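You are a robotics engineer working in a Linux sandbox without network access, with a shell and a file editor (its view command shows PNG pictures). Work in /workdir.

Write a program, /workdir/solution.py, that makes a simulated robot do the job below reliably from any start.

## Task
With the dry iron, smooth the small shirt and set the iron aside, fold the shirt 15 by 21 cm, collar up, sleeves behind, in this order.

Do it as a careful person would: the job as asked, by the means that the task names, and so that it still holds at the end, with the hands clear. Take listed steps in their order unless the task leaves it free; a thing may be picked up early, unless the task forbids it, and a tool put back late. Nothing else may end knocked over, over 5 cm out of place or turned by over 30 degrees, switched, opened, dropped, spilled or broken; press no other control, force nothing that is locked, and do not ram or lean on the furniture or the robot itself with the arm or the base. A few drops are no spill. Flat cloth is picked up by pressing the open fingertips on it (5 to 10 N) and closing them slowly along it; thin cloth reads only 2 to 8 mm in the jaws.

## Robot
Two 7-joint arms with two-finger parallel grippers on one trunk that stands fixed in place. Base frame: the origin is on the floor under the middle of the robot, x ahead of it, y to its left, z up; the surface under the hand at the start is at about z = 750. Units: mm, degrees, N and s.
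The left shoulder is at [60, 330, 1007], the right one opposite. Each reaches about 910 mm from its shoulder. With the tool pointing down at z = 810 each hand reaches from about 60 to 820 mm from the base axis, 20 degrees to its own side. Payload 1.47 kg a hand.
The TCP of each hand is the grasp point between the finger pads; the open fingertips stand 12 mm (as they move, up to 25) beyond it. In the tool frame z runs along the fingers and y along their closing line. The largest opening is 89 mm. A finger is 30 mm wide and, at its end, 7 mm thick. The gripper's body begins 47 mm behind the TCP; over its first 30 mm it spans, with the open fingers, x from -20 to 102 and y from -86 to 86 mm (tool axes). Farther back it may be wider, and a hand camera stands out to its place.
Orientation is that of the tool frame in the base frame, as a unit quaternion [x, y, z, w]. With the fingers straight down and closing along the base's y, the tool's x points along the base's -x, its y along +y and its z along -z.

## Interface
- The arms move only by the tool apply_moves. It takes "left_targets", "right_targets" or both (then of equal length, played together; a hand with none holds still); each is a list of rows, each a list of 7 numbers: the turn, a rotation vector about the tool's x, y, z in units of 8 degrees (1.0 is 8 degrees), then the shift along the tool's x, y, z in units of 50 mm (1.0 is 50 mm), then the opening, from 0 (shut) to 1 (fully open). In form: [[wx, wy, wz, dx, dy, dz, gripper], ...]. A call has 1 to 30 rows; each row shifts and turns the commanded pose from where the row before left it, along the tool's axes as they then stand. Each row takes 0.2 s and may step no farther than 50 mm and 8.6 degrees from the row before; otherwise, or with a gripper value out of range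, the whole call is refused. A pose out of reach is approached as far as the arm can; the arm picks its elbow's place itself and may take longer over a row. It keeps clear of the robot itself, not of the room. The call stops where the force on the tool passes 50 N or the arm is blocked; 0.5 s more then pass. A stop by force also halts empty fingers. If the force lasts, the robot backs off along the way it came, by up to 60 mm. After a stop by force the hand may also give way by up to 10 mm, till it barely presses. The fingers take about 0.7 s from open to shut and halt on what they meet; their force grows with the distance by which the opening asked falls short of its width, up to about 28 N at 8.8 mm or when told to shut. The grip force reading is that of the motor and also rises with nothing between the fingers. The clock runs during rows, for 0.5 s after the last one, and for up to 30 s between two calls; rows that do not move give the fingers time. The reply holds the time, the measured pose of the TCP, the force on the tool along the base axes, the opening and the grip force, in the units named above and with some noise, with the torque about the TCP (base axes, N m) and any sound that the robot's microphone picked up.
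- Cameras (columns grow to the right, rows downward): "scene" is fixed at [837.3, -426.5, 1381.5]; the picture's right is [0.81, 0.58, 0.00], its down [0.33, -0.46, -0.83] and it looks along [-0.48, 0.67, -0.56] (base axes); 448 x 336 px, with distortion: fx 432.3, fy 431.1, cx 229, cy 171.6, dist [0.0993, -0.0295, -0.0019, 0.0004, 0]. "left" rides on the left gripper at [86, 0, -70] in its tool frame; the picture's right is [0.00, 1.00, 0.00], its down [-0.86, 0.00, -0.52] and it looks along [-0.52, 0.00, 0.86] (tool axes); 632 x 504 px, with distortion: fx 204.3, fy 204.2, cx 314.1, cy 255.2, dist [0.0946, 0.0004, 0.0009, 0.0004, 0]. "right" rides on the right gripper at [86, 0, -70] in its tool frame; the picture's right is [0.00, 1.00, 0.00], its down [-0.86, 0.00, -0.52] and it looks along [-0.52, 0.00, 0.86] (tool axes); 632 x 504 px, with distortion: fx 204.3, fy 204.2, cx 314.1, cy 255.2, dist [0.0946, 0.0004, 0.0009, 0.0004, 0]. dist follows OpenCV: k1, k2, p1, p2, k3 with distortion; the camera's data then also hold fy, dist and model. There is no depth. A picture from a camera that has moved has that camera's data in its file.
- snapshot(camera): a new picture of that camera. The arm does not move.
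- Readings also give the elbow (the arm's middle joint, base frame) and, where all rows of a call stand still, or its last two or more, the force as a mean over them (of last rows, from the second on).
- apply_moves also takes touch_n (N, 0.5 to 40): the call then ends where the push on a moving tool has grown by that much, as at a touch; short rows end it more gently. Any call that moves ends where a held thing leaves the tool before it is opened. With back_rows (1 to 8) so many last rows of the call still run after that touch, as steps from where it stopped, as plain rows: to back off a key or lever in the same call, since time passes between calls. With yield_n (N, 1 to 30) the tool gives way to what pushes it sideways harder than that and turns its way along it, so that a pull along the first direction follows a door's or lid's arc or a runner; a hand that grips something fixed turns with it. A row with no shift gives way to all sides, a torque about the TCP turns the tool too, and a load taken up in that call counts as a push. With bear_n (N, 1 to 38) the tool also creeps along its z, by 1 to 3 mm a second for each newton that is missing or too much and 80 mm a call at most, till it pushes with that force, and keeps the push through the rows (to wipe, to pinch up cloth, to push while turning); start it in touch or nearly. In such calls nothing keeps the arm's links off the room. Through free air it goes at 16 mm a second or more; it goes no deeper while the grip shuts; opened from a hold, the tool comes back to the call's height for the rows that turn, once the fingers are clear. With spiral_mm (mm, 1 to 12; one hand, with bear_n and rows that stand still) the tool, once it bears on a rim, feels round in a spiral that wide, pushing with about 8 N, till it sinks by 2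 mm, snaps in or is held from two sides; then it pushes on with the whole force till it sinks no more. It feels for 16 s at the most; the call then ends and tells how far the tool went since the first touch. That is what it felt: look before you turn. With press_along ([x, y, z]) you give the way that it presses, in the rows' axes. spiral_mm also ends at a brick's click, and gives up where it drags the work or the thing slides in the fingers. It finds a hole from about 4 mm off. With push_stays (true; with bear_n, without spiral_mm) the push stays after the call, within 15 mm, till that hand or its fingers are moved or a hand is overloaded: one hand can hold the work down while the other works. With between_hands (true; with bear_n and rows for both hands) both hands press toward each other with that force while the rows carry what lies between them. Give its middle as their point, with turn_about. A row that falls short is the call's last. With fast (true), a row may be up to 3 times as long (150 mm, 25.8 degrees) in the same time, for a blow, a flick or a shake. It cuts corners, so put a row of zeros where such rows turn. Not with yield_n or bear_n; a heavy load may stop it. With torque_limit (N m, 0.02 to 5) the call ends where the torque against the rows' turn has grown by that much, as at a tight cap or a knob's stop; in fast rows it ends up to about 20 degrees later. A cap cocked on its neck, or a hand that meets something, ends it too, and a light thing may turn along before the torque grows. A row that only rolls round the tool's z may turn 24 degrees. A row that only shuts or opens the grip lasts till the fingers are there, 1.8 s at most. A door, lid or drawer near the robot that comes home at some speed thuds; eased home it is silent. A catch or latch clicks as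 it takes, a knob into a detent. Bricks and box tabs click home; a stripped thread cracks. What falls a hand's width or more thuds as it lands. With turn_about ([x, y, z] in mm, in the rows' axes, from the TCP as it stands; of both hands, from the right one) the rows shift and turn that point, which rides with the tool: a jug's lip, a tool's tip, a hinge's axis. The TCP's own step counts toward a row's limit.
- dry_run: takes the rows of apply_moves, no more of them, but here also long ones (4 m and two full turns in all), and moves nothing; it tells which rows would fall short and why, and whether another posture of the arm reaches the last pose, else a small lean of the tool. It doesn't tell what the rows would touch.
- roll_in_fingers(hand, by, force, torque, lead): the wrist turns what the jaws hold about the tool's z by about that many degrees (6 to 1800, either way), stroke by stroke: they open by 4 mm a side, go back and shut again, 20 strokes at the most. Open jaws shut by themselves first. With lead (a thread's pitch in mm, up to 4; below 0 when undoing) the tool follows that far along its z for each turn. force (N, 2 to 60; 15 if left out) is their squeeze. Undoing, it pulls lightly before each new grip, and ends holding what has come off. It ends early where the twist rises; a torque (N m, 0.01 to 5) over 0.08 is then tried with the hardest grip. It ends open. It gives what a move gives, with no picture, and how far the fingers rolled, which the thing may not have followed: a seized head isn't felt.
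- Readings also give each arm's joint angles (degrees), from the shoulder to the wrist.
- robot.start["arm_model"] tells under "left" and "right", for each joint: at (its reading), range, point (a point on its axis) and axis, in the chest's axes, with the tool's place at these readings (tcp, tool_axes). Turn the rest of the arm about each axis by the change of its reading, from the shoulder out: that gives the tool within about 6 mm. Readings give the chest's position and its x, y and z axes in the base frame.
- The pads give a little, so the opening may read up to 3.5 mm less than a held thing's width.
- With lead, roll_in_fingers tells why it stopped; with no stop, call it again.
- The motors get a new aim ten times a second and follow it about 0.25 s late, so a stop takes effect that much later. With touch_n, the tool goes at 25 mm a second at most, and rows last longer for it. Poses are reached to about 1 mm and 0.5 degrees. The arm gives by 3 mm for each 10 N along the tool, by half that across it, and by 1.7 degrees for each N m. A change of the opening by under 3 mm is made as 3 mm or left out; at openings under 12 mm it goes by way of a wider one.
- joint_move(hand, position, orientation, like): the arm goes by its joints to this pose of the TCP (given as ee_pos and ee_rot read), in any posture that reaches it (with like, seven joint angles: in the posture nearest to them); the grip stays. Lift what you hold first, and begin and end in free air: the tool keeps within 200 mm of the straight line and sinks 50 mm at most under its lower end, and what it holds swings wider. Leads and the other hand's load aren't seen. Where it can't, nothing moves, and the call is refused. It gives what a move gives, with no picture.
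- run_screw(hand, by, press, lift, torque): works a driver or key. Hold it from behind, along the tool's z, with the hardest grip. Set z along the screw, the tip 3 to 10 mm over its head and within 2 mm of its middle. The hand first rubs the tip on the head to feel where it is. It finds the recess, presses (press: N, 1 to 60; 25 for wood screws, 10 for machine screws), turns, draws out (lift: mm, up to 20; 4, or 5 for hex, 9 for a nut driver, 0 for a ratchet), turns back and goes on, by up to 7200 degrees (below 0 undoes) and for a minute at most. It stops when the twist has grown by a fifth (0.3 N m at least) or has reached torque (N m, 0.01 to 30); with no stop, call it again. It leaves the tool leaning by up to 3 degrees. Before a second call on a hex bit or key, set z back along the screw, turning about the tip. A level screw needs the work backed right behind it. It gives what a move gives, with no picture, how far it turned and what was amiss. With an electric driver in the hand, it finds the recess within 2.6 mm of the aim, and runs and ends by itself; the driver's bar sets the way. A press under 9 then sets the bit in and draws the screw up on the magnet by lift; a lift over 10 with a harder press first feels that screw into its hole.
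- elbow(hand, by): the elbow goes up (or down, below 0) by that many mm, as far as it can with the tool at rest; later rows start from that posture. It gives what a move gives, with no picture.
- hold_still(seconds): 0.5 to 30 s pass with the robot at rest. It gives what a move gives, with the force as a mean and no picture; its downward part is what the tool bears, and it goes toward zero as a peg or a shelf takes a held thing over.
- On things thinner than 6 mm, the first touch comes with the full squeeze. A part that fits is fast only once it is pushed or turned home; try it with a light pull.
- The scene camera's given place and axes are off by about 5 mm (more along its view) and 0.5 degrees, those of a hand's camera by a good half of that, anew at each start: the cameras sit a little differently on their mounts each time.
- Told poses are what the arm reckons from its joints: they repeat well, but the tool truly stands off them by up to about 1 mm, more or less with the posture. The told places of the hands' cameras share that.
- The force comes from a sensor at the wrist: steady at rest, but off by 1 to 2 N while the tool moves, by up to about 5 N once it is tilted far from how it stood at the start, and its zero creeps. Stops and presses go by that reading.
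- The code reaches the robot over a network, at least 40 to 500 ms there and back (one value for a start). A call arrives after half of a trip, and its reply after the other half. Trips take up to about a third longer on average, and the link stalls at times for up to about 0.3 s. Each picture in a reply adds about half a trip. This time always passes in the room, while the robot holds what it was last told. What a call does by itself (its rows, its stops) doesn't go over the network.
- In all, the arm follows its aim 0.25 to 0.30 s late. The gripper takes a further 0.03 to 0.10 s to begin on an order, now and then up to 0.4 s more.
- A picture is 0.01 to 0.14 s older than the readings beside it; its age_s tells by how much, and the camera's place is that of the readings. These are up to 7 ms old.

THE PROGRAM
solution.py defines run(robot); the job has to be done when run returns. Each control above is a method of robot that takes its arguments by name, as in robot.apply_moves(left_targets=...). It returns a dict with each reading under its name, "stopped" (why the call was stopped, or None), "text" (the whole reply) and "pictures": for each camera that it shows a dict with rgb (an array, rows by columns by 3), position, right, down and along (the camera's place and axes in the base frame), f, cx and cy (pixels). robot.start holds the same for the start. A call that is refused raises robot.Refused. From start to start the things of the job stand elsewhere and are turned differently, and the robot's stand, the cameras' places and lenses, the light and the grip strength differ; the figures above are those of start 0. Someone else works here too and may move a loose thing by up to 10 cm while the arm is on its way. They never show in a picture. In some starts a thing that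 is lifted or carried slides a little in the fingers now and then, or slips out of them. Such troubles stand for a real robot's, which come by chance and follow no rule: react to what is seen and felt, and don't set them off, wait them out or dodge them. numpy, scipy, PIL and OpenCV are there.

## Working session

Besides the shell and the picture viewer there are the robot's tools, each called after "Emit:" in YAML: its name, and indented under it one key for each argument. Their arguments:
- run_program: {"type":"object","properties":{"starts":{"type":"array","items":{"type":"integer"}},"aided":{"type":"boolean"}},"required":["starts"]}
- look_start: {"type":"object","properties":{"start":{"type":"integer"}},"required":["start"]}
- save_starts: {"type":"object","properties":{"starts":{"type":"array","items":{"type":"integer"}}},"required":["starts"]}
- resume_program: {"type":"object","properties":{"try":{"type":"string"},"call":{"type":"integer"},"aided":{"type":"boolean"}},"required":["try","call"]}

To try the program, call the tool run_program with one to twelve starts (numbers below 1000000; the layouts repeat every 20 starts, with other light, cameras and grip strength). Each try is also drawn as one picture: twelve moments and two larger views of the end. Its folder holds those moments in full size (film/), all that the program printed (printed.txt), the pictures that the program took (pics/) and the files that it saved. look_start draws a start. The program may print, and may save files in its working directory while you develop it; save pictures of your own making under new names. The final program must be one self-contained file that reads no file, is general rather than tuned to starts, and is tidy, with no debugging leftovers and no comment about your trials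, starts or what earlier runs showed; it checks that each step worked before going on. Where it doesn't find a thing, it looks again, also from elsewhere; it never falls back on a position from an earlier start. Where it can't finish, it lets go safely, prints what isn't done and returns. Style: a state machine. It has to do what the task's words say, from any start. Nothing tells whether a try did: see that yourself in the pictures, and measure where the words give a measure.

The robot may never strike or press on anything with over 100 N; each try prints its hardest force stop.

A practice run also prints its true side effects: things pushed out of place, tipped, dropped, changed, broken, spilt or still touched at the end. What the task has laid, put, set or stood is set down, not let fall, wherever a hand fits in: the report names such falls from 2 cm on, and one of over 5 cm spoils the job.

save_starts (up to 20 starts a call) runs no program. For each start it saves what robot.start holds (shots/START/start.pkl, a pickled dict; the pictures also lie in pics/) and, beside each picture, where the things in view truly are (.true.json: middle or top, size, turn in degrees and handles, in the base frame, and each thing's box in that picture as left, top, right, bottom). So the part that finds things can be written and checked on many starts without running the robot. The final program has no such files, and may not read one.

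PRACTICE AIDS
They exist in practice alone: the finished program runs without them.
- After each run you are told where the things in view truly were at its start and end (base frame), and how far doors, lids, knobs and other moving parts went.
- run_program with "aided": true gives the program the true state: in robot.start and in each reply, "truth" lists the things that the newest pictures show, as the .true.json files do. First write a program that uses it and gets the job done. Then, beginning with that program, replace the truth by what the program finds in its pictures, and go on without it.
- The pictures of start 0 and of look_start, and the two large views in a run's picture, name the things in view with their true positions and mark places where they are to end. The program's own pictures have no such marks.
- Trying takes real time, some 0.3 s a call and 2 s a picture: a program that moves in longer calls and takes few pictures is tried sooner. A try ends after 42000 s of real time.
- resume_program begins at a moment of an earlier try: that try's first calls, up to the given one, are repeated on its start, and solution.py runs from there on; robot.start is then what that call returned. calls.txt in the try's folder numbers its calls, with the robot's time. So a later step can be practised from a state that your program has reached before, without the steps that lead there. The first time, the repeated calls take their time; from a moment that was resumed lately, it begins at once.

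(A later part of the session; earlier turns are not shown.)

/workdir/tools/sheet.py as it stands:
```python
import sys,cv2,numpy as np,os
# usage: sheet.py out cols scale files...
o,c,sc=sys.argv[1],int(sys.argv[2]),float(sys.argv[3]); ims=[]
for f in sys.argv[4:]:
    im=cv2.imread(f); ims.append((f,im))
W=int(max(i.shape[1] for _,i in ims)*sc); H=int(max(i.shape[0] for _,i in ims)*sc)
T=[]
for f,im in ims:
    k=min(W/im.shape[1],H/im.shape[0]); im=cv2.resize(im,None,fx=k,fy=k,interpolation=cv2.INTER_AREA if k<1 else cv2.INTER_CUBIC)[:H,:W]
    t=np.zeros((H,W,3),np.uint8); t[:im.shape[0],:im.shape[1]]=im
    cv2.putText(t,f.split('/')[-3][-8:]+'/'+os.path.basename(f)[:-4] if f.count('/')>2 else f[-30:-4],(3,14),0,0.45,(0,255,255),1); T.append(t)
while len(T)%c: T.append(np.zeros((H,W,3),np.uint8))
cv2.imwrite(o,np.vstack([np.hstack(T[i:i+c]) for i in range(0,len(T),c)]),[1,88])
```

Emit:
run_program:
  starts: [1,12,14,19,39,59,79,99,119,7,27,47]
  aided: true

```text
start 1: the program ran to its end; ended at 91 s after 34 calls; force stops 0; side effects: none; picture: runs/007_start1/film.png
truly, at the start (base frame, mm): dry iron middle [618.0, 300.0, 816.0], turned 0.0 degrees; small shirt middle [504.0, -70.0, 752.0], its own corners (two of the hem, then the upper outer ends) [[347.0, -247.0, 751.0], [305.0, 57.0, 752.0], [652.0, 84.0, 753.0], [688.0, -176.0, 754.0]], the middle of its top edge [702.0, -42.0, 756.0], 100% lying open; heat dial of the iron middle [666.0, 302.0, 876.0], turned to 270.0 degrees (shut 0.0, open 270.0); socket switch middle [568.0, 422.0, 797.0], turned to 11.0 degrees (shut -11.0, open 11.0); iron rest middle [618.0, 300.0, 755.0], turned -88.0 degrees; iron plug middle [635.0, 422.0, 800.0], turned 0.0 degrees
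truly, at the end (base frame, mm): dry iron middle [602.0, 308.0, 816.0], turned 1.0 degrees; small shirt middle [515.0, 120.0, 755.0], its own corners (two of the hem, then the upper outer ends) [[376.0, -6.0, 751.0], [391.0, 289.0, 751.0], [693.0, 200.0, 752.0], [605.0, -43.0, 757.0]], the middle of its top edge [682.0, 68.0, 756.0], 79% lying open; socket switch middle [568.0, 422.0, 797.0], turned to 11.0 degrees (shut -11.0, open 11.0); heat dial of the iron middle [650.0, 310.0, 876.0], turned to 270.0 degrees (shut 0.0, open 270.0); iron plug middle [635.0, 422.0, 800.0], turned 0.0 degrees; iron rest middle [623.0, 308.0, 755.0], turned -91.0 degrees
truly, parts that move: heat dial of the iron turns from 0 (shut) to 270 (open) degrees: 270 at the start, 270 to 270 on the way, 270 at the end; socket switch turns from -11 (shut) to 11 (open) degrees: 11 at the start, 11 to 11 on the way, 11 at the end

start 12: the program ran to its end; ended at 62 s after 33 calls; force stops 0; side effects: none; picture: runs/007_start12/film.png
truly, at the start (base frame, mm): dry iron middle [718.0, 350.0, 816.0], turned 0.0 degrees; small shirt middle [598.0, -20.0, 752.0], its own corners (two of the hem, then the upper outer ends) [[785.0, 124.0, 751.0], [769.0, -182.0, 751.0], [423.0, -143.0, 753.0], [436.0, 120.0, 753.0]], the middle of its top edge [397.0, -10.0, 756.0], 100% lying open; heat dial of the iron middle [766.0, 352.0, 876.0], turned to 270.0 degrees (shut 0.0, open 270.0); socket switch middle [668.0, 472.0, 797.0], turned to 11.0 degrees (shut -11.0, open 11.0); iron rest middle [718.0, 350.0, 755.0], turned -88.0 degrees; iron plug middle [735.0, 472.0, 800.0], turned 0.0 degrees
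truly, at the end (base frame, mm): dry iron middle [738.0, 189.0, 796.0], turned -78.0 degrees; small shirt middle [810.0, 169.0, 754.0], its own corners (two of the hem, then the upper outer ends) [[1029.0, 229.0, 751.0], [891.0, -44.0, 751.0], [610.0, 152.0, 751.0], [707.0, 311.0, 756.0]], the middle of its top edge [662.0, 269.0, 752.0], 88% lying open; heat dial of the iron middle [688.0, 136.0, 770.0], turned to 270.0 degrees (shut 0.0, open 270.0); socket switch middle [668.0, 472.0, 797.0], turned to 11.0 degrees (shut -11.0, open 11.0); iron rest middle [718.0, 358.0, 755.0], turned -90.0 degrees; iron plug middle [735.0, 472.0, 800.0], turned 0.0 degrees
truly, parts that move: heat dial of the iron turns from 0 (shut) to 270 (open) degrees: 270 at the start, 270 to 270 on the way, 270 at the end; socket switch turns from -11 (shut) to 11 (open) degrees: 11 at the start, 11 to 11 on the way, 11 at the end

start 14: the program ran to its end; ended at 61 s after 33 calls; force stops 0; side effects: none; picture: runs/007_start14/film.png
truly, at the start (base frame, mm): dry iron middle [718.0, 250.0, 816.0], turned 0.0 degrees; small shirt middle [598.0, -120.0, 752.0], its own corners (two of the hem, then the upper outer ends) [[799.0, 5.0, 751.0], [751.0, -299.0, 751.0], [411.0, -224.0, 753.0], [452.0, 36.0, 753.0]], the middle of its top edge [399.0, -89.0, 756.0], 100% lying open
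truly, at the end (base frame, mm): dry iron middle [718.0, 252.0, 818.0], turned 0.0 degrees; small shirt middle [701.0, 111.0, 757.0], its own corners (two of the hem, then the upper outer ends) [[843.0, 219.0, 754.0], [817.0, -16.0, 751.0], [598.0, -35.0, 758.0], [530.0, 172.0, 755.0]], the middle of its top edge [555.0, 39.0, 753.0], 69% lying open; socket switch middle [668.0, 372.0, 797.0], turned to 11.0 degrees (shut -11.0, open 11.0); iron plug middle [735.0, 372.0, 800.0], turned 0.0 degrees; iron rest middle [717.0, 258.0, 755.0], turned -90.0 degrees; heat dial of the iron middle [766.0, 255.0, 877.0], turned to 270.0 degrees (shut 0.0, open 270.0)
truly, parts that move: heat dial of the iron turns from 0 (shut) to 270 (open) degrees: 270 at the start, 270 to 270 on the way, 270 at the end; socket switch turns from -11 (shut) to 11 (open) degrees: 11 at the start, 11 to 11 on the way, 11 at the end

start 19: the program ran to its end; ended at 69 s after 40 calls; force stops 0; side effects: none; picture: runs/007_start19/film.png
truly, at the start (base frame, mm): dry iron middle [618.0, 350.0, 816.0], turned 0.0 degrees; small shirt middle [504.0, -20.0, 752.0], its own corners (two of the hem, then the upper outer ends) [[337.0, -187.0, 751.0], [313.0, 119.0, 751.0], [661.0, 124.0, 753.0], [681.0, -138.0, 754.0]], the middle of its top edge [704.0, -4.0, 756.0], 100% lying open; handkerchief middle [626.0, -376.0, 751.0], its own corners [[501.0, -245.0, 751.0], [492.0, -483.0, 752.0], [734.0, -496.0, 752.0], [744.0, -259.0, 751.0]], 100% lying open
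truly, at the end (base frame, mm): dry iron middle [618.0, 350.0, 816.0], turned 0.0 degrees; small shirt middle [414.0, -32.0, 762.0], its own corners (two of the hem, then the upper outer ends) [[329.0, -70.0, 765.0], [328.0, -1.0, 766.0], [399.0, 33.0, 798.0], [383.0, -127.0, 769.0]], the middle of its top edge [326.0, -39.0, 763.0], 35% lying open; heat dial of the iron middle [666.0, 352.0, 876.0], turned to 270.0 degrees (shut 0.0, open 270.0); iron rest middle [618.0, 350.0, 755.0], turned -88.0 degrees; iron plug middle [635.0, 472.0, 800.0], turned 0.0 degrees
truly, parts that move: socket switch turns from -11 (shut) to 11 (open) degrees: 11 at the start, 11 to 11 on the way, 11 at the end; heat dial of the iron turns from 0 (shut) to 270 (open) degrees: 270 at the start, 270 to 270 on the way, 270 at the end

start 39: the program ran to its end; ended at 66 s after 40 calls; force stops 0; side effects: none; picture: runs/007_start39/film.png
truly, at the start (base frame, mm): dry iron middle [618.0, 350.0, 816.0], turned 0.0 degrees; small shirt middle [504.0, -20.0, 752.0], its own corners (two of the hem, then the upper outer ends) [[337.0, -187.0, 751.0], [313.0, 119.0, 751.0], [661.0, 124.0, 753.0], [681.0, -138.0, 754.0]], the middle of its top edge [704.0, -4.0, 756.0], 100% lying open; heat dial of the iron middle [666.0, 352.0, 876.0], turned to 270.0 degrees (shut 0.0, open 270.0); socket switch middle [568.0, 472.0, 797.0], turned to 11.0 degrees (shut -11.0, open 11.0); iron plug middle [635.0, 472.0, 800.0], turned 0.0 degrees; iron rest middle [618.0, 350.0, 755.0], turned -88.0 degrees
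truly, at the end (base frame, mm): dry iron middle [618.0, 350.0, 816.0], turned 0.0 degrees; small shirt middle [397.0, -12.0, 761.0], its own corners (two of the hem, then the upper outer ends) [[318.0, -60.0, 758.0], [313.0, 49.0, 763.0], [375.0, 40.0, 788.0], [365.0, -93.0, 781.0]], the middle of its top edge [310.0, -24.0, 770.0], 36% lying open; socket switch middle [568.0, 472.0, 797.0], turned to 11.0 degrees (shut -11.0, open 11.0); heat dial of the iron middle [666.0, 352.0, 876.0], turned to 270.0 degrees (shut 0.0, open 270.0); iron rest middle [618.0, 350.0, 755.0], turned -88.0 degrees; iron plug middle [635.0, 472.0, 800.0], turned 0.0 degrees
truly, parts that move: heat dial of the iron turns from 0 (shut) to 270 (open) degrees: 270 at the start, 270 to 270 on the way, 270 at the end; socket switch turns from -11 (shut) to 11 (open) degrees: 11 at the start, 11 to 11 on the way, 11 at the end

start 59: the program ran to its end; ended at 80 s after 40 calls; force stops 0; side effects: none; picture: runs/007_start59/film.png
truly, at the start (base frame, mm): dry iron middle [618.0, 350.0, 816.0], turned 0.0 degrees; small shirt middle [504.0, -20.0, 752.0], its own corners (two of the hem, then the upper outer ends) [[337.0, -187.0, 751.0], [313.0, 119.0, 751.0], [661.0, 124.0, 753.0], [681.0, -138.0, 754.0]], the middle of its top edge [704.0, -4.0, 756.0], 100% lying open; heat dial of the iron middle [666.0, 352.0, 876.0], turned to 270.0 degrees (shut 0.0, open 270.0); socket switch middle [568.0, 472.0, 797.0], turned to 11.0 degrees (shut -11.0, open 11.0); iron plug middle [635.0, 472.0, 800.0], turned 0.0 degrees; iron rest middle [618.0, 350.0, 755.0], turned -88.0 degrees; handkerchief middle [626.0, -376.0, 751.0], its own corners [[501.0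, -245.0, 751.0], [492.0, -483.0, 752.0], [734.0, -496.0, 752.0], [744.0, -259.0, 751.0]], 100% lying open
truly, at the end (base frame, mm): dry iron middle [618.0, 350.0, 816.0], turned 0.0 degrees; small shirt middle [406.0, -23.0, 768.0], its own corners (two of the hem, then the upper outer ends) [[321.0, -38.0, 764.0], [323.0, -25.0, 763.0], [323.0, -24.0, 766.0], [330.0, -56.0, 776.0]], the middle of its top edge [388.0, 5.0, 813.0], 25% lying open; socket switch middle [568.0, 472.0, 797.0], turned to 11.0 degrees (shut -11.0, open 11.0); heat dial of the iron middle [666.0, 352.0, 876.0], turned to 270.0 degrees (shut 0.0, open 270.0); iron rest middle [618.0, 350.0, 755.0], turned -88.0 degrees; iron plug middle [635.0, 472.0, 800.0], turned 0.0 degrees
truly, parts that move: heat dial of the iron turns from 0 (shut) to 270 (open) degrees: 270 at the start, 270 to 270 on the way, 270 at the end; socket switch turns from -11 (shut) to 11 (open) degrees: 11 at the start, 11 to 11 on the way, 11 at the end

start 79: the program ran to its end; ended at 75 s after 40 calls; force stops 0; side effects: none; picture: runs/007_start79/film.png
truly, at the start (base frame, mm): dry iron middle [618.0, 350.0, 816.0], turned 0.0 degrees; small shirt middle [504.0, -20.0, 752.0], its own corners (two of the hem, then the upper outer ends) [[337.0, -187.0, 751.0], [313.0, 119.0, 751.0], [661.0, 124.0, 753.0], [681.0, -138.0, 754.0]], the middle of its top edge [704.0, -4.0, 756.0], 100% lying open; heat dial of the iron middle [666.0, 352.0, 876.0], turned to 270.0 degrees (shut 0.0, open 270.0); socket switch middle [568.0, 472.0, 797.0], turned to 11.0 degrees (shut -11.0, open 11.0); iron plug middle [635.0, 472.0, 800.0], turned 0.0 degrees; iron rest middle [618.0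, 350.0, 755.0], turned -88.0 degrees; plastic hanger middle [750.0, 658.0, 1147.0], turned -90.0 degrees; plastic hanger middle [790.0, 658.0, 1147.0], turned -90.0 degrees; handkerchief middle [626.0, -376.0, 751.0], its own corners [[501.0, -245.0, 751.0], [492.0, -483.0, 752.0], [734.0, -496.0, 752.0], [744.0, -259.0, 751.0]], 100% lying open
truly, at the end (base frame, mm): dry iron middle [618.0, 350.0, 816.0], turned 0.0 degrees; small shirt middle [395.0, -19.0, 764.0], its own corners (two of the hem, then the upper outer ends) [[336.0, -73.0, 754.0], [336.0, 33.0, 762.0], [330.0, -60.0, 765.0], [319.0, -33.0, 759.0]], the middle of its top edge [295.0, -60.0, 760.0], 27% lying open; socket switch middle [568.0, 472.0, 797.0], turned to 11.0 degrees (shut -11.0, open 11.0); heat dial of the iron middle [666.0, 352.0, 876.0], turned to 270.0 degrees (shut 0.0, open 270.0); iron rest middle [618.0, 350.0, 755.0], turned -88.0 degrees; iron plug middle [635.0, 472.0, 800.0], turned 0.0 degrees
truly, parts that move: heat dial of the iron turns from 0 (shut) to 270 (open) degrees: 270 at the start, 270 to 270 on the way, 270 at the end; socket switch turns from -11 (shut) to 11 (open) degrees: 11 at the start, 11 to 11 on the way, 11 at the end

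start 99: the program ran to its end; ended at 81 s after 54 calls; force stops 0; side effects: none; picture: runs/007_start99/film.png
truly, at the start (base frame, mm): dry iron middle [618.0, 350.0, 816.0], turned 0.0 degrees; small shirt middle [504.0, -20.0, 752.0], its own corners (two of the hem, then the upper outer ends) [[337.0, -187.0, 751.0], [313.0, 119.0, 751.0], [661.0, 124.0, 753.0], [681.0, -138.0, 754.0]], the middle of its top edge [704.0, -4.0, 756.0], 100% lying open; heat dial of the iron middle [666.0, 352.0, 876.0], turned to 270.0 degrees (shut 0.0, open 270.0); socket switch middle [568.0, 472.0, 797.0], turned to 11.0 degrees (shut -11.0, open 11.0); iron plug middle [635.0, 472.0, 800.0], turned 0.0 degrees; iron rest middle [618.0, 350.0, 755.0], turned -88.0 degrees
truly, at the end (base frame, mm): dry iron middle [618.0, 350.0, 816.0], turned 0.0 degrees; small shirt middle [422.0, -33.0, 760.0], its own corners (two of the hem, then the upper outer ends) [[342.0, -98.0, 760.0], [347.0, 1.0, 756.0], [414.0, -12.0, 793.0], [410.0, -61.0, 788.0]], the middle of its top edge [332.0, -35.0, 761.0], 37% lying open; socket switch middle [568.0, 472.0, 797.0], turned to 11.0 degrees (shut -11.0, open 11.0); heat dial of the iron middle [666.0, 352.0, 876.0], turned to 270.0 degrees (shut 0.0, open 270.0); iron rest middle [618.0, 350.0, 755.0], turned -88.0 degrees; iron plug middle [635.0, 472.0, 800.0], turned 0.0 degrees
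truly, parts that move: heat dial of the iron turns from 0 (shut) to 270 (open) degrees: 270 at the start, 270 to 270 on the way, 270 at the end; socket switch turns from -11 (shut) to 11 (open) degrees: 11 at the start, 11 to 11 on the way, 11 at the end

start 119: the program ran to its end; ended at 81 s after 40 calls; force stops 0; side effects: none; picture: runs/007_start119/film.png
truly, at the start (base frame, mm): dry iron middle [618.0, 350.0, 816.0], turned 0.0 degrees; small shirt middle [504.0, -20.0, 752.0], its own corners (two of the hem, then the upper outer ends) [[337.0, -187.0, 751.0], [313.0, 119.0, 751.0], [661.0, 124.0, 753.0], [681.0, -138.0, 754.0]], the middle of its top edge [704.0, -4.0, 756.0], 100% lying open; socket switch middle [568.0, 472.0, 797.0], turned to 11.0 degrees (shut -11.0, open 11.0); handkerchief middle [626.0, -376.0, 751.0], its own corners [[501.0, -245.0, 751.0], [492.0, -483.0, 752.0], [734.0, -496.0, 752.0], [744.0, -259.0, 751.0]], 100% lying open
truly, at the end (base frame, mm): dry iron middle [618.0, 350.0, 816.0], turned 0.0 degrees; small shirt middle [400.0, -40.0, 762.0], its own corners (two of the hem, then the upper outer ends) [[316.0, -104.0, 762.0], [315.0, 6.0, 760.0], [398.0, -38.0, 773.0], [385.0, -116.0, 783.0]], the middle of its top edge [310.0, -61.0, 763.0], 36% lying open; socket switch middle [568.0, 472.0, 797.0], turned to 11.0 degrees (shut -11.0, open 11.0); heat dial of the iron middle [666.0, 352.0, 876.0], turned to 270.0 degrees (shut 0.0, open 270.0); iron rest middle [618.0, 350.0, 755.0], turned -88.0 degrees
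truly, parts that move: socket switch turns from -11 (shut) to 11 (open) degrees: 11 at the start, 11 to 11 on the way, 11 at the end; heat dial of the iron turns from 0 (shut) to 270 (open) degrees: 270 at the start, 270 to 270 on the way, 270 at the end

start 7: the program ran to its end; ended at 57 s after 27 calls; force stops 0; side effects: none; picture: runs/007_start7/film.png
truly, at the start (base frame, mm): dry iron middle [718.0, 350.0, 816.0], turned 0.0 degrees; small shirt middle [598.0, -20.0, 752.0], its own corners (two of the hem, then the upper outer ends) [[772.0, 139.0, 751.0], [782.0, -168.0, 751.0], [434.0, -157.0, 753.0], [425.0, 106.0, 753.0]], the middle of its top edge [397.0, -27.0, 756.0], 100% lying open; socket switch middle [668.0, 472.0, 797.0], turned to 11.0 degrees (shut -11.0, open 11.0); heat dial of the iron middle [766.0, 352.0, 876.0], turned to 270.0 degrees (shut 0.0, open 270.0); iron plug middle [735.0, 472.0, 800.0], turned 0.0 degrees; iron rest middle [718.0, 350.0, 755.0], turned -88.0 degrees
truly, at the end (base frame, mm): dry iron middle [718.0, 350.0, 816.0], turned 0.0 degrees; small shirt middle [548.0, 29.0, 754.0], its own corners (two of the hem, then the upper outer ends) [[463.0, 184.0, 760.0], [663.0, 229.0, 751.0], [697.0, -117.0, 751.0], [438.0, -149.0, 753.0]], the middle of its top edge [572.0, -169.0, 756.0], 92% lying open; iron rest middle [718.0, 350.0, 755.0], turned -88.0 degrees; heat dial of the iron middle [766.0, 352.0, 876.0], turned to 270.0 degrees (shut 0.0, open 270.0); socket switch middle [668.0, 472.0, 797.0], turned to 11.0 degrees (shut -11.0, open 11.0); iron plug middle [735.0, 472.0, 800.0], turned 0.0 degrees; handkerchief middle [726.0, -376.0, 751.0], its own corners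 [[601.0, -245.0, 751.0], [592.0, -483.0, 752.0], [834.0, -496.0, 752.0], [844.0, -259.0, 751.0]], 100% lying open; iron cord middle [1033.0, 339.0, 699.0]
truly, parts that move: socket switch turns from -11 (shut) to 11 (open) degrees: 11 at the start, 11 to 11 on the way, 11 at the end; heat dial of the iron turns from 0 (shut) to 270 (open) degrees: 270 at the start, 270 to 270 on the way, 270 at the end

start 27: the program ran to its end; ended at 50 s after 26 calls; force stops 0; side effects: none; picture: runs/007_start27/film.png
truly, at the start (base frame, mm): dry iron middle [718.0, 351.0, 816.0], turned 0.0 degrees; small shirt middle [598.0, -20.0, 752.0], its own corners (two of the hem, then the upper outer ends) [[772.0, 139.0, 751.0], [782.0, -167.0, 751.0], [434.0, -157.0, 753.0], [425.0, 106.0, 753.0]], the middle of its top edge [397.0, -27.0, 756.0], 100% lying open; socket switch middle [668.0, 472.0, 797.0], turned to 11.0 degrees (shut -11.0, open 11.0); heat dial of the iron middle [766.0, 352.0, 876.0], turned to 270.0 degrees (shut 0.0, open 270.0); iron plug middle [735.0, 472.0, 800.0], turned 0.0 degrees; iron rest middle [718.0, 350.0, 755.0], turned -88.0 degrees
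truly, at the end (base frame, mm): dry iron middle [718.0, 351.0, 816.0], turned 0.0 degrees; small shirt middle [553.0, 59.0, 754.0], its own corners (two of the hem, then the upper outer ends) [[480.0, 222.0, 766.0], [712.0, 215.0, 752.0], [654.0, -126.0, 753.0], [402.0, -61.0, 752.0]], the middle of its top edge [519.0, -129.0, 756.0], 92% lying open; iron rest middle [718.0, 350.0, 755.0], turned -88.0 degrees; heat dial of the iron middle [766.0, 352.0, 876.0], turned to 270.0 degrees (shut 0.0, open 270.0); socket switch middle [668.0, 472.0, 797.0], turned to 11.0 degrees (shut -11.0, open 11.0); iron plug middle [735.0, 472.0, 800.0], turned 0.0 degrees; handkerchief middle [726.0, -376.0, 751.0], its own corners [[601.0, -245.0, 751.0], [592.0, -483.0, 752.0], [835.0, -496.0, 752.0], [844.0, -258.0, 751.0]], 100% lying open; iron cord middle [1033.0, 339.0, 699.0]
truly, parts that move: socket switch turns from -11 (shut) to 11 (open) degrees: 11 at the start, 11 to 11 on the way, 11 at the end; heat dial of the iron turns from 0 (shut) to 270 (open) degrees: 270 at the start, 270 to 270 on the way, 270 at the end

start 47: the program ran to its end; ended at 54 s after 27 calls; force stops 0; side effects: none; picture: runs/007_start47/film.png
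truly, at the start (base frame, mm): dry iron middle [718.0, 350.0, 816.0], turned 0.0 degrees; small shirt middle [598.0, -20.0, 752.0], its own corners (two of the hem, then the upper outer ends) [[772.0, 139.0, 751.0], [782.0, -168.0, 751.0], [434.0, -157.0, 753.0], [425.0, 106.0, 753.0]], the middle of its top edge [397.0, -27.0, 756.0], 100% lying open; socket switch middle [668.0, 472.0, 797.0], turned to 11.0 degrees (shut -11.0, open 11.0); heat dial of the iron middle [766.0, 352.0, 876.0], turned to 270.0 degrees (shut 0.0, open 270.0); iron plug middle [735.0, 472.0, 800.0], turned 0.0 degrees; iron rest middle [718.0, 350.0, 755.0], turned -88.0 degrees
truly, at the end (base frame, mm): dry iron middle [718.0, 350.0, 816.0], turned 0.0 degrees; small shirt middle [549.0, 24.0, 753.0], its own corners (two of the hem, then the upper outer ends) [[458.0, 178.0, 762.0], [665.0, 224.0, 752.0], [700.0, -122.0, 752.0], [441.0, -156.0, 751.0]], the middle of its top edge [575.0, -174.0, 756.0], 92% lying open; iron rest middle [718.0, 350.0, 755.0], turned -88.0 degrees; heat dial of the iron middle [766.0, 352.0, 876.0], turned to 270.0 degrees (shut 0.0, open 270.0); socket switch middle [668.0, 472.0, 797.0], turned to 11.0 degrees (shut -11.0, open 11.0); iron plug middle [735.0, 472.0, 800.0], turned 0.0 degrees; handkerchief middle [726.0, -376.0, 751.0], its own corners [[601.0, -245.0, 751.0], [592.0, -483.0, 752.0], [834.0, -496.0, 752.0], [844.0, -259.0, 751.0]], 100% lying open; iron cord middle [1033.0, 339.0, 699.0]
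truly, parts that move: socket switch turns from -11 (shut) to 11 (open) degrees: 11 at the start, 11 to 11 on the way, 11 at the end; heat dial of the iron turns from 0 (shut) to 270 (open) degrees: 270 at the start, 270 to 270 on the way, 270 at the end
```

```bash
cd /workdir && cat > /dev/null <<'EOF'
EOF
cut -c1-210 runs/007_start1/log.txt; ls runs/007_start1/pics/*.png; python tools/sheet.py out/s.jpg 4 0.7 runs/007_start1/pics/0[0-9][1-9]*.png runs/007_start1/pics/0[1-9]0*.png
```

```text
[] [[-1, -154, 1], [0, 153, 2], [348, 132, 3], [347, -131, 4], [380, 0, 6]] top 778.0
[shut] t=15.4 real=60 
    l [589.3, 302.2, 857.6] F [0.4, -0.5, 0.4] gap 28.1 27.4 q [3, 19, 0, 112, 0, 50, 3]
iron h[593.0, 303.0, 895.0] yaw0.0 tilt0
[over] t=19.9 real=145 
    l [502.1, -64.5, 874.4] F [7.8, 3.8, -9.3] gap 31.6 27.5 q [29, 30, 16, 94, -10, 58, 8]
iron h[507.0, -69.0, 868.0] yaw-36.0 tilt40
[touch] t=21.2 real=239 stopped in row 3 (left hand): the force on the tool changed by as much
    l [505.9, -63.2, 873.0] F [5.6, 3.2, -7.9] gap 30.0 27.3 q [29, 30, 16, 94, -10, 58, 9]
[stroke 175,0] t=22.7 real=310 
    l [503.8, -69.7, 872.3] F [8.3, 4.6, -1.8] gap 30.8 28.6 q [29, 30, 16, 94, -10, 57, 7]
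    iron h[509.0, -75.0, 864.0] yaw-39.0 tilt41 [[-1, -154, 1], [0, 153, 2], [348, 132, 2], [347, -132, 3], [380, 0, 6]] top 777.0
[stroke 50,0] t=25.2 real=483 
    l [369.9, -85.6, 857.3] F [3.8, 3.2, -1.5] gap 25.6 28.0 q [33, 18, 21, 114, -8, 50, 14]
    iron h[376.0, -94.0, 836.0] yaw-45.0 tilt93 [[0, -149, 1], [-9, 151, 2], [334, 145, 2], [338, -115, 1], [366, 17, 6]] top 776.0
[stroke 50,100] t=27.2 real=598 
    l [359.4, 10.2, 856.9] F [0.8, -2.0, 2.7] gap 25.6 27.9 q [26, 3, 20, 133, -1, 44, 5]
    iron h[366.0, 2.0, 836.0] yaw-42.0 tilt91 [[-19, -62, 1], [5, 232, 1], [346, 169, 1], [314, -89, 2], [361, 38, 6]] top 776.0
[stroke 225,110] t=30.6 real=771 
    l [533.3, 47.2, 854.9] F [-0.7, -0.2, -1.3] gap 26.8 27.6 q [19, 23, 13, 106, -6, 52, -7]
    iron h[539.0, 40.0, 835.0] yaw-42.0 tilt72 [[82, -10, 1], [148, 281, 3], [445, 128, 1], [318, -101, 4], [409, 0, 6]] top 776.0
[stroke 225,150] t=32.1 real=864 
    l [529.4, 83.9, 853.0] F [0.7, -1.7, 3.3] gap 26.8 28.2 q [16, 19, 12, 113, -6, 48, -11]
    iron h[535.0, 77.0, 833.0] yaw-42.0 tilt74 [[102, 12, 1], [144, 309, 2], [449, 155, 1], [319, -70, 3], [414, 27, 6]] top 776.0
[stroke 200,0] t=35.2 real=1025 
    l [523.6, -66.0, 834.7] F [-0.3, 1.0, -1.3] gap 25.6 27.7 q [30, 36, 14, 90, -10, 55, 5]
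    iron h[529.0, -73.0, 814.0] yaw-42.0 tilt91 [[43, -48, 1], [181, 220, 3], [429, 39, 1], [301, -181, 2], [397, -85, 6]] top 776.0
SHORT ['left hand out of reach, approached as far as the arm can: row 8 (row 8: the arm is stretched; short by 8.0 mm and 0.0 degrees)']
[stroke 225,-150] t=37.7 real=1165 
    l [561.2, -186.9, 824.5] F [0.4, 2.4, 2.8] gap 25.9 27.9 q [44, 73, 11, 25, -11, 82, 6]
    iron h[567.0, -194.0, 804.0] yaw-41.0 tilt98 [[61, -124, 1], [232, 102, 3], [453, -79, 1], [297, -284, 1], [406, -202, 6]] top 776.0
[stroke 200,-100] t=39.4 real=1257 
    l [540.1, -168.6, 824.9] F [2.5, -1.3, 4.7] gap 25.9 28.0 q [39, 55, 13, 59, -11, 66, 8]
    iron h[546.0, -176.0, 804.0] yaw-43.0 tilt97 [[46, -132, 1], [213, 117, 2], [438, -68, 1], [299, -281, 3], [399, -190, 6]] top 777.0
[stroke 50,-100] t=42.5 real=1407 
    l [404.5, -177.5, 820.4] F [19.4, 7.2, 2.7] gap 28.1 27.6 q [46, 38, 14, 89, -13, 55, 21]
    iron h[410.0, -184.0, 800.0] yaw-47.0 tilt100 [[-53, -141, 1], [66, 135, 2], [328, 23, 1], [268, -229, 4], [331, -109, 6]] top 778.0
[stroke 60,0] t=45.0 real=1513 
    l [379.6, -94.3, 822.5] F [17.5, 1.5, 6.5] gap 28.1 28.4 q [37, 23, 17, 114, -8, 44, 16]
    iron h[385.0, -102.0, 802.0] yaw-46.0 tilt97 [[-37, -103, 1], [-6, 197, 2], [314, 83, 1], [230, -164, 5], [305, -51, 6]] top 782.0
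[dwell] t=75.9 real=1818 
    l [379.5, -94.1, 822.3] F [17.4, 1.6, 6.6] gap 28.1 27.9 q [37, 23, 17, 114, -8, 44, 16]
iron h[381.0, -97.0, 830.0] yaw-48.0 tilt97
iron h[578.0, 309.0, 861.0] yaw1.0 tilt0
[touch] t=82.4 real=2261 stopped in row 2 (left hand): the force on the tool changed by as much
    l [570.4, 309.3, 861.3] F [-0.7, 1.3, -2.7] gap 28.1 27.8 q [5, 16, -4, 114, 3, 52, 1]
iron h[578.0, 309.0, 861.0] yaw1.0 tilt0
end [[62, 81, 1], [118, 371, 1], [404, 241, 2], [283, 12, 7], [375, 112, 6]] top 778.0
runs/007_start1/pics/000_left.png
runs/007_start1/pics/000_right.png
runs/007_start1/pics/000_scene.png
runs/007_start1/pics/002_right.png
runs/007_start1/pics/017_scene.png
runs/007_start1/pics/020_right.png
runs/007_start1/pics/024_scene.png
runs/007_start1/pics/026_right.png
runs/007_start1/pics/028_right.png
runs/007_start1/pics/041_right.png
runs/007_start1/pics/043_right.png
```

View /workdir/out/s.jpg

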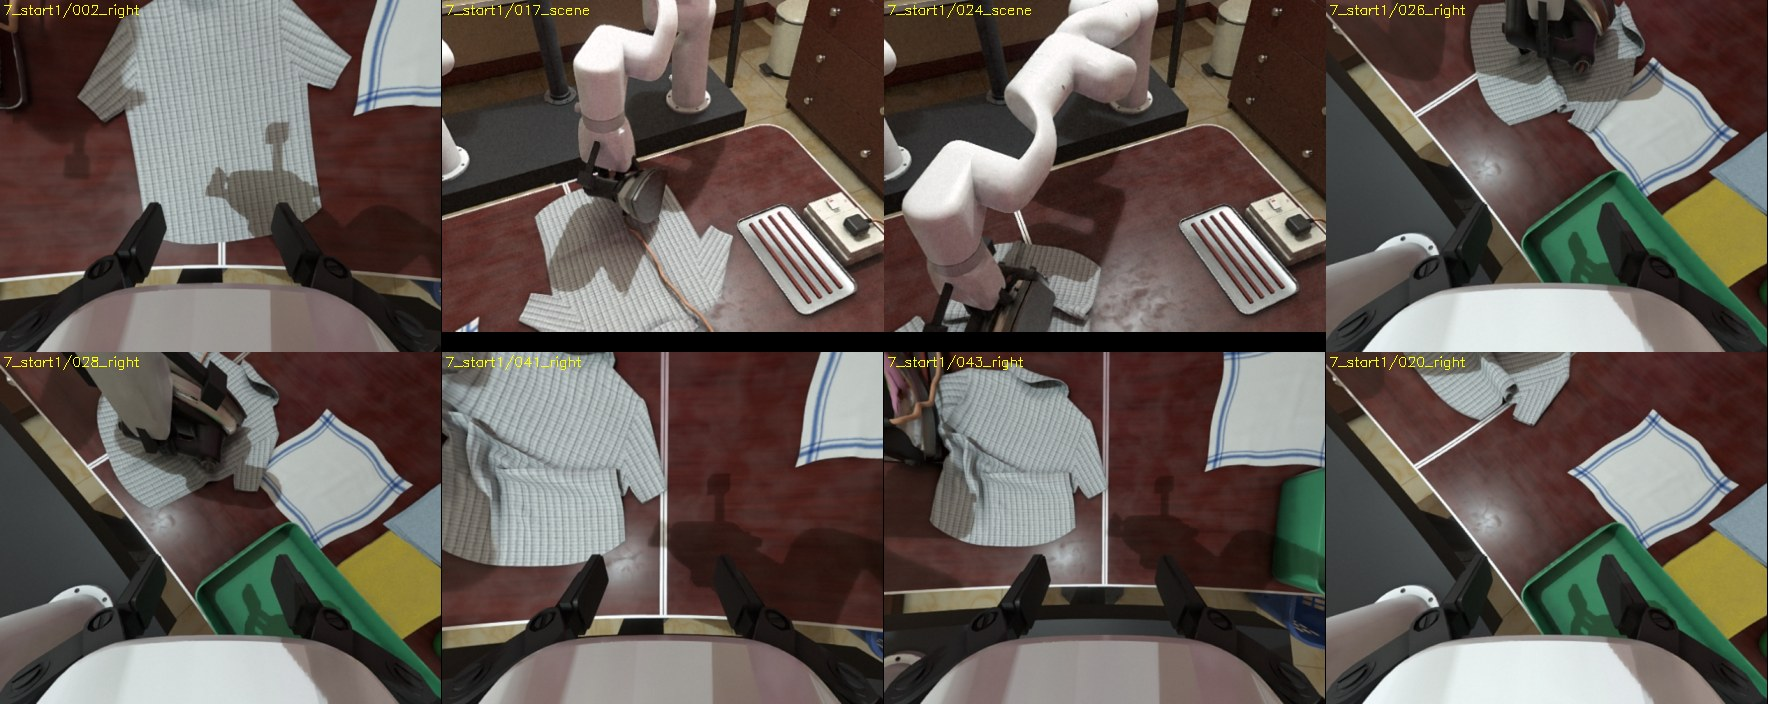

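```bash
cd /workdir && for s in 12 14; do grep -v '^\[stroke' runs/007_start$s/log.txt | cut -c1-175 | head -22; done; ls runs/007_start1/film
```

```text
[] [[-1, -153, 1], [0, 153, 1], [347, 132, 3], [348, -132, 3], [380, 0, 6]] top 778.0
[shut] t=14.5 real=52 
    l [684.4, 351.8, 857.6] F [1.3, 0.6, -0.3] gap 28.1 25.2 q [10, 28, -13, 104, 11, 34, -10]
iron h[695.0, 352.0, 896.0] yaw0.0 tilt1
[over] t=19.7 real=134 
    l [604.3, -15.8, 878.5] F [6.9, 3.8, -10.0] gap 29.7 24.6 q [33, 28, -1, 98, 0, 38, 1]
iron h[613.0, -22.0, 873.0] yaw-31.0 tilt34
[touch] t=21.2 real=247 stopped in row 4 (left hand): the force on the tool changed by as much
    l [605.5, -16.5, 872.7] F [4.3, 2.3, -9.1] gap 29.7 24.3 q [33, 29, -1, 99, 0, 37, 2]
    l [604.1, -18.5, 872.2] F [6.4, 3.1, -5.4] gap 29.7 25.7 q [33, 29, 0, 98, 0, 37, 0]
    iron h[612.0, -25.0, 866.0] yaw-32.0 tilt34 [[0, -153, 1], [0, 153, 1], [347, 132, 3], [348, -132, 3], [380, 0, 6]] top 777.0
    l [721.9, -30.6, 873.0] F [1.7, 1.4, -4.2] gap 29.0 24.4 q [28, 55, 1, 54, 1, 56, -6]
    iron h[730.0, -36.0, 863.0] yaw-34.0 tilt13 [[-95, -121, 1], [-77, 184, 1], [268, 135, 1], [245, -125, 2], [289, 3, 6]] top 781.0
    l [732.8, 72.6, 866.9] F [1.1, 0.0, -4.1] gap 28.7 24.3 q [19, 45, 2, 72, 3, 48, -15]
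    iron h[741.0, 67.0, 854.0] yaw-33.0 tilt0 [[-95, -121, 1], [-77, 184, 1], [268, 135, 1], [245, -125, 2], [289, 3, 6]] top 780.0
    l [561.7, 95.9, 867.3] F [11.0, 3.5, -1.1] gap 29.7 24.6 q [23, 14, 2, 122, 2, 29, -8]
    iron h[571.0, 91.0, 854.0] yaw-28.0 tilt1 [[-41, -155, 1], [-72, 151, 1], [274, 143, 1], [285, -110, 1], [305, 13, 6]] top 781.0
    l [557.5, 128.8, 866.4] F [7.7, 1.5, -2.2] gap 29.7 24.9 q [19, 12, 3, 125, 5, 28, -16]
    iron h[567.0, 123.0, 853.0] yaw-31.0 tilt2 [[-44, -156, 1], [-71, 150, 2], [274, 142, 1], [285, -110, 1], [307, 12, 6]] top 782.0
    l [579.9, -10.7, 868.0] F [12.1, 7.6, 0.7] gap 35.6 24.8 q [31, 25, 2, 105, -3, 35, 4]
    iron h[593.0, -16.0, 855.0] yaw-19.0 tilt2 [[-31, -151, 1], [-96, 148, 1], [248, 185, 1], [273, -15, 1], [283, 83, 2]] top 777.0
    l [536.1, -149.3, 872.9] F [1.2, -0.3, -0.5] gap 0.0 19.4 q [43, 35, 4, 88, -7, 42, 16]
[] [[-1, -154, 1], [0, 154, 1], [348, 132, 3], [347, -131, 3], [380, 0, 6]] top 777.0
[shut] t=13.4 real=51 
    l [681.4, 251.5, 856.3] F [-0.2, -1.5, -0.4] gap 28.0 19.7 q [-8, 25, 16, 113, -27, 19, 28]
iron h[694.0, 252.0, 896.0] yaw0.0 tilt1
[over] t=18.6 real=162 
    l [602.4, -119.6, 880.0] F [2.5, 1.0, -6.0] gap 29.6 19.7 q [16, 39, 29, 90, -32, 32, 20]
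iron h[613.0, -129.0, 875.0] yaw-39.0 tilt33
[touch] t=20.1 real=265 stopped in row 3 (left hand): the force on the tool changed by as much
    l [601.4, -120.8, 877.5] F [2.5, 0.5, -7.8] gap 29.6 19.7 q [16, 39, 29, 91, -32, 31, 20]
    l [604.4, -121.8, 875.5] F [3.0, -0.8, 3.7] gap 29.6 20.4 q [16, 40, 29, 91, -32, 30, 19]
    iron h[614.0, -131.0, 870.0] yaw-40.0 tilt34 [[5, -152, 1], [2, 152, 1], [347, 133, 2], [346, -130, 1], [379, 1, 6]] top 778.0
    l [721.5, -137.5, 857.6] F [-0.9, 0.4, 1.9] gap 28.4 19.9 q [25, 69, 27, 39, -27, 52, 3]
    iron h[732.0, -147.0, 857.0] yaw-40.0 tilt3 [[-62, -111, 1], [-68, 196, 1], [278, 174, 2], [276, -85, 2], [309, 44, 6]] top 779.0
    l [741.6, -42.7, 857.0] F [0.3, -1.7, 5.9] gap 28.4 19.6 q [11, 57, 29, 64, -27, 40, 0]
    iron h[753.0, -52.0, 856.0] yaw-39.0 tilt3 [[-69, -200, 1], [-82, 98, 1], [255, 104, 2], [276, -157, 2], [298, -24, 6]] top 779.0
    l [578.2, 2.3, 859.9] F [11.5, 0.8, 8.9] gap 28.4 19.4 q [2, 25, 29, 117, -27, 17, 13]
    iron h[591.0, -8.0, 864.0] yaw-37.0 tilt10 [[80, -233, 1], [54, 70, 1], [356, 103, 3], [417, -152, 2], [416, -17, 6]] top 779.0
    l [573.9, 34.2, 858.0] F [10.1, -0.1, 5.7] gap 28.8 20.0 q [-7, 24, 36, 120, -22, 17, 4]
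    iron h[587.0, 24.0, 863.0] yaw-39.0 tilt9 [[90, -253, 1], [66, 50, 1], [360, 83, 3], [427, -171, 3], [426, -35, 6]] top 779.0
    l [565.7, -118.4, 853.8] F [0.6, 1.5, 1.9] gap 31.6 18.9 q [18, 36, 26, 99, -30, 26, 20]
    iron h[577.0, -129.0, 867.0] yaw-40.0 tilt43 [[41, -177, 1], [15, 128, 1], [363, 125, 1], [375, -133, 2], [400, -4, 6]] top 780.0
    l [541.5, -251.3, 824.4] F [13.5, 7.9, 1.4] gap 26.4 20.2 q [40, 52, 18, 73, -35, 35, 32]
00_0s.png
01_5s.png
02_13s.png
03_20s.png
04_25s.png
05_28s.png
06_38s.png
07_45s.png
08_76s.png
09_81s.png
10_88s.png
11_91s.png
```

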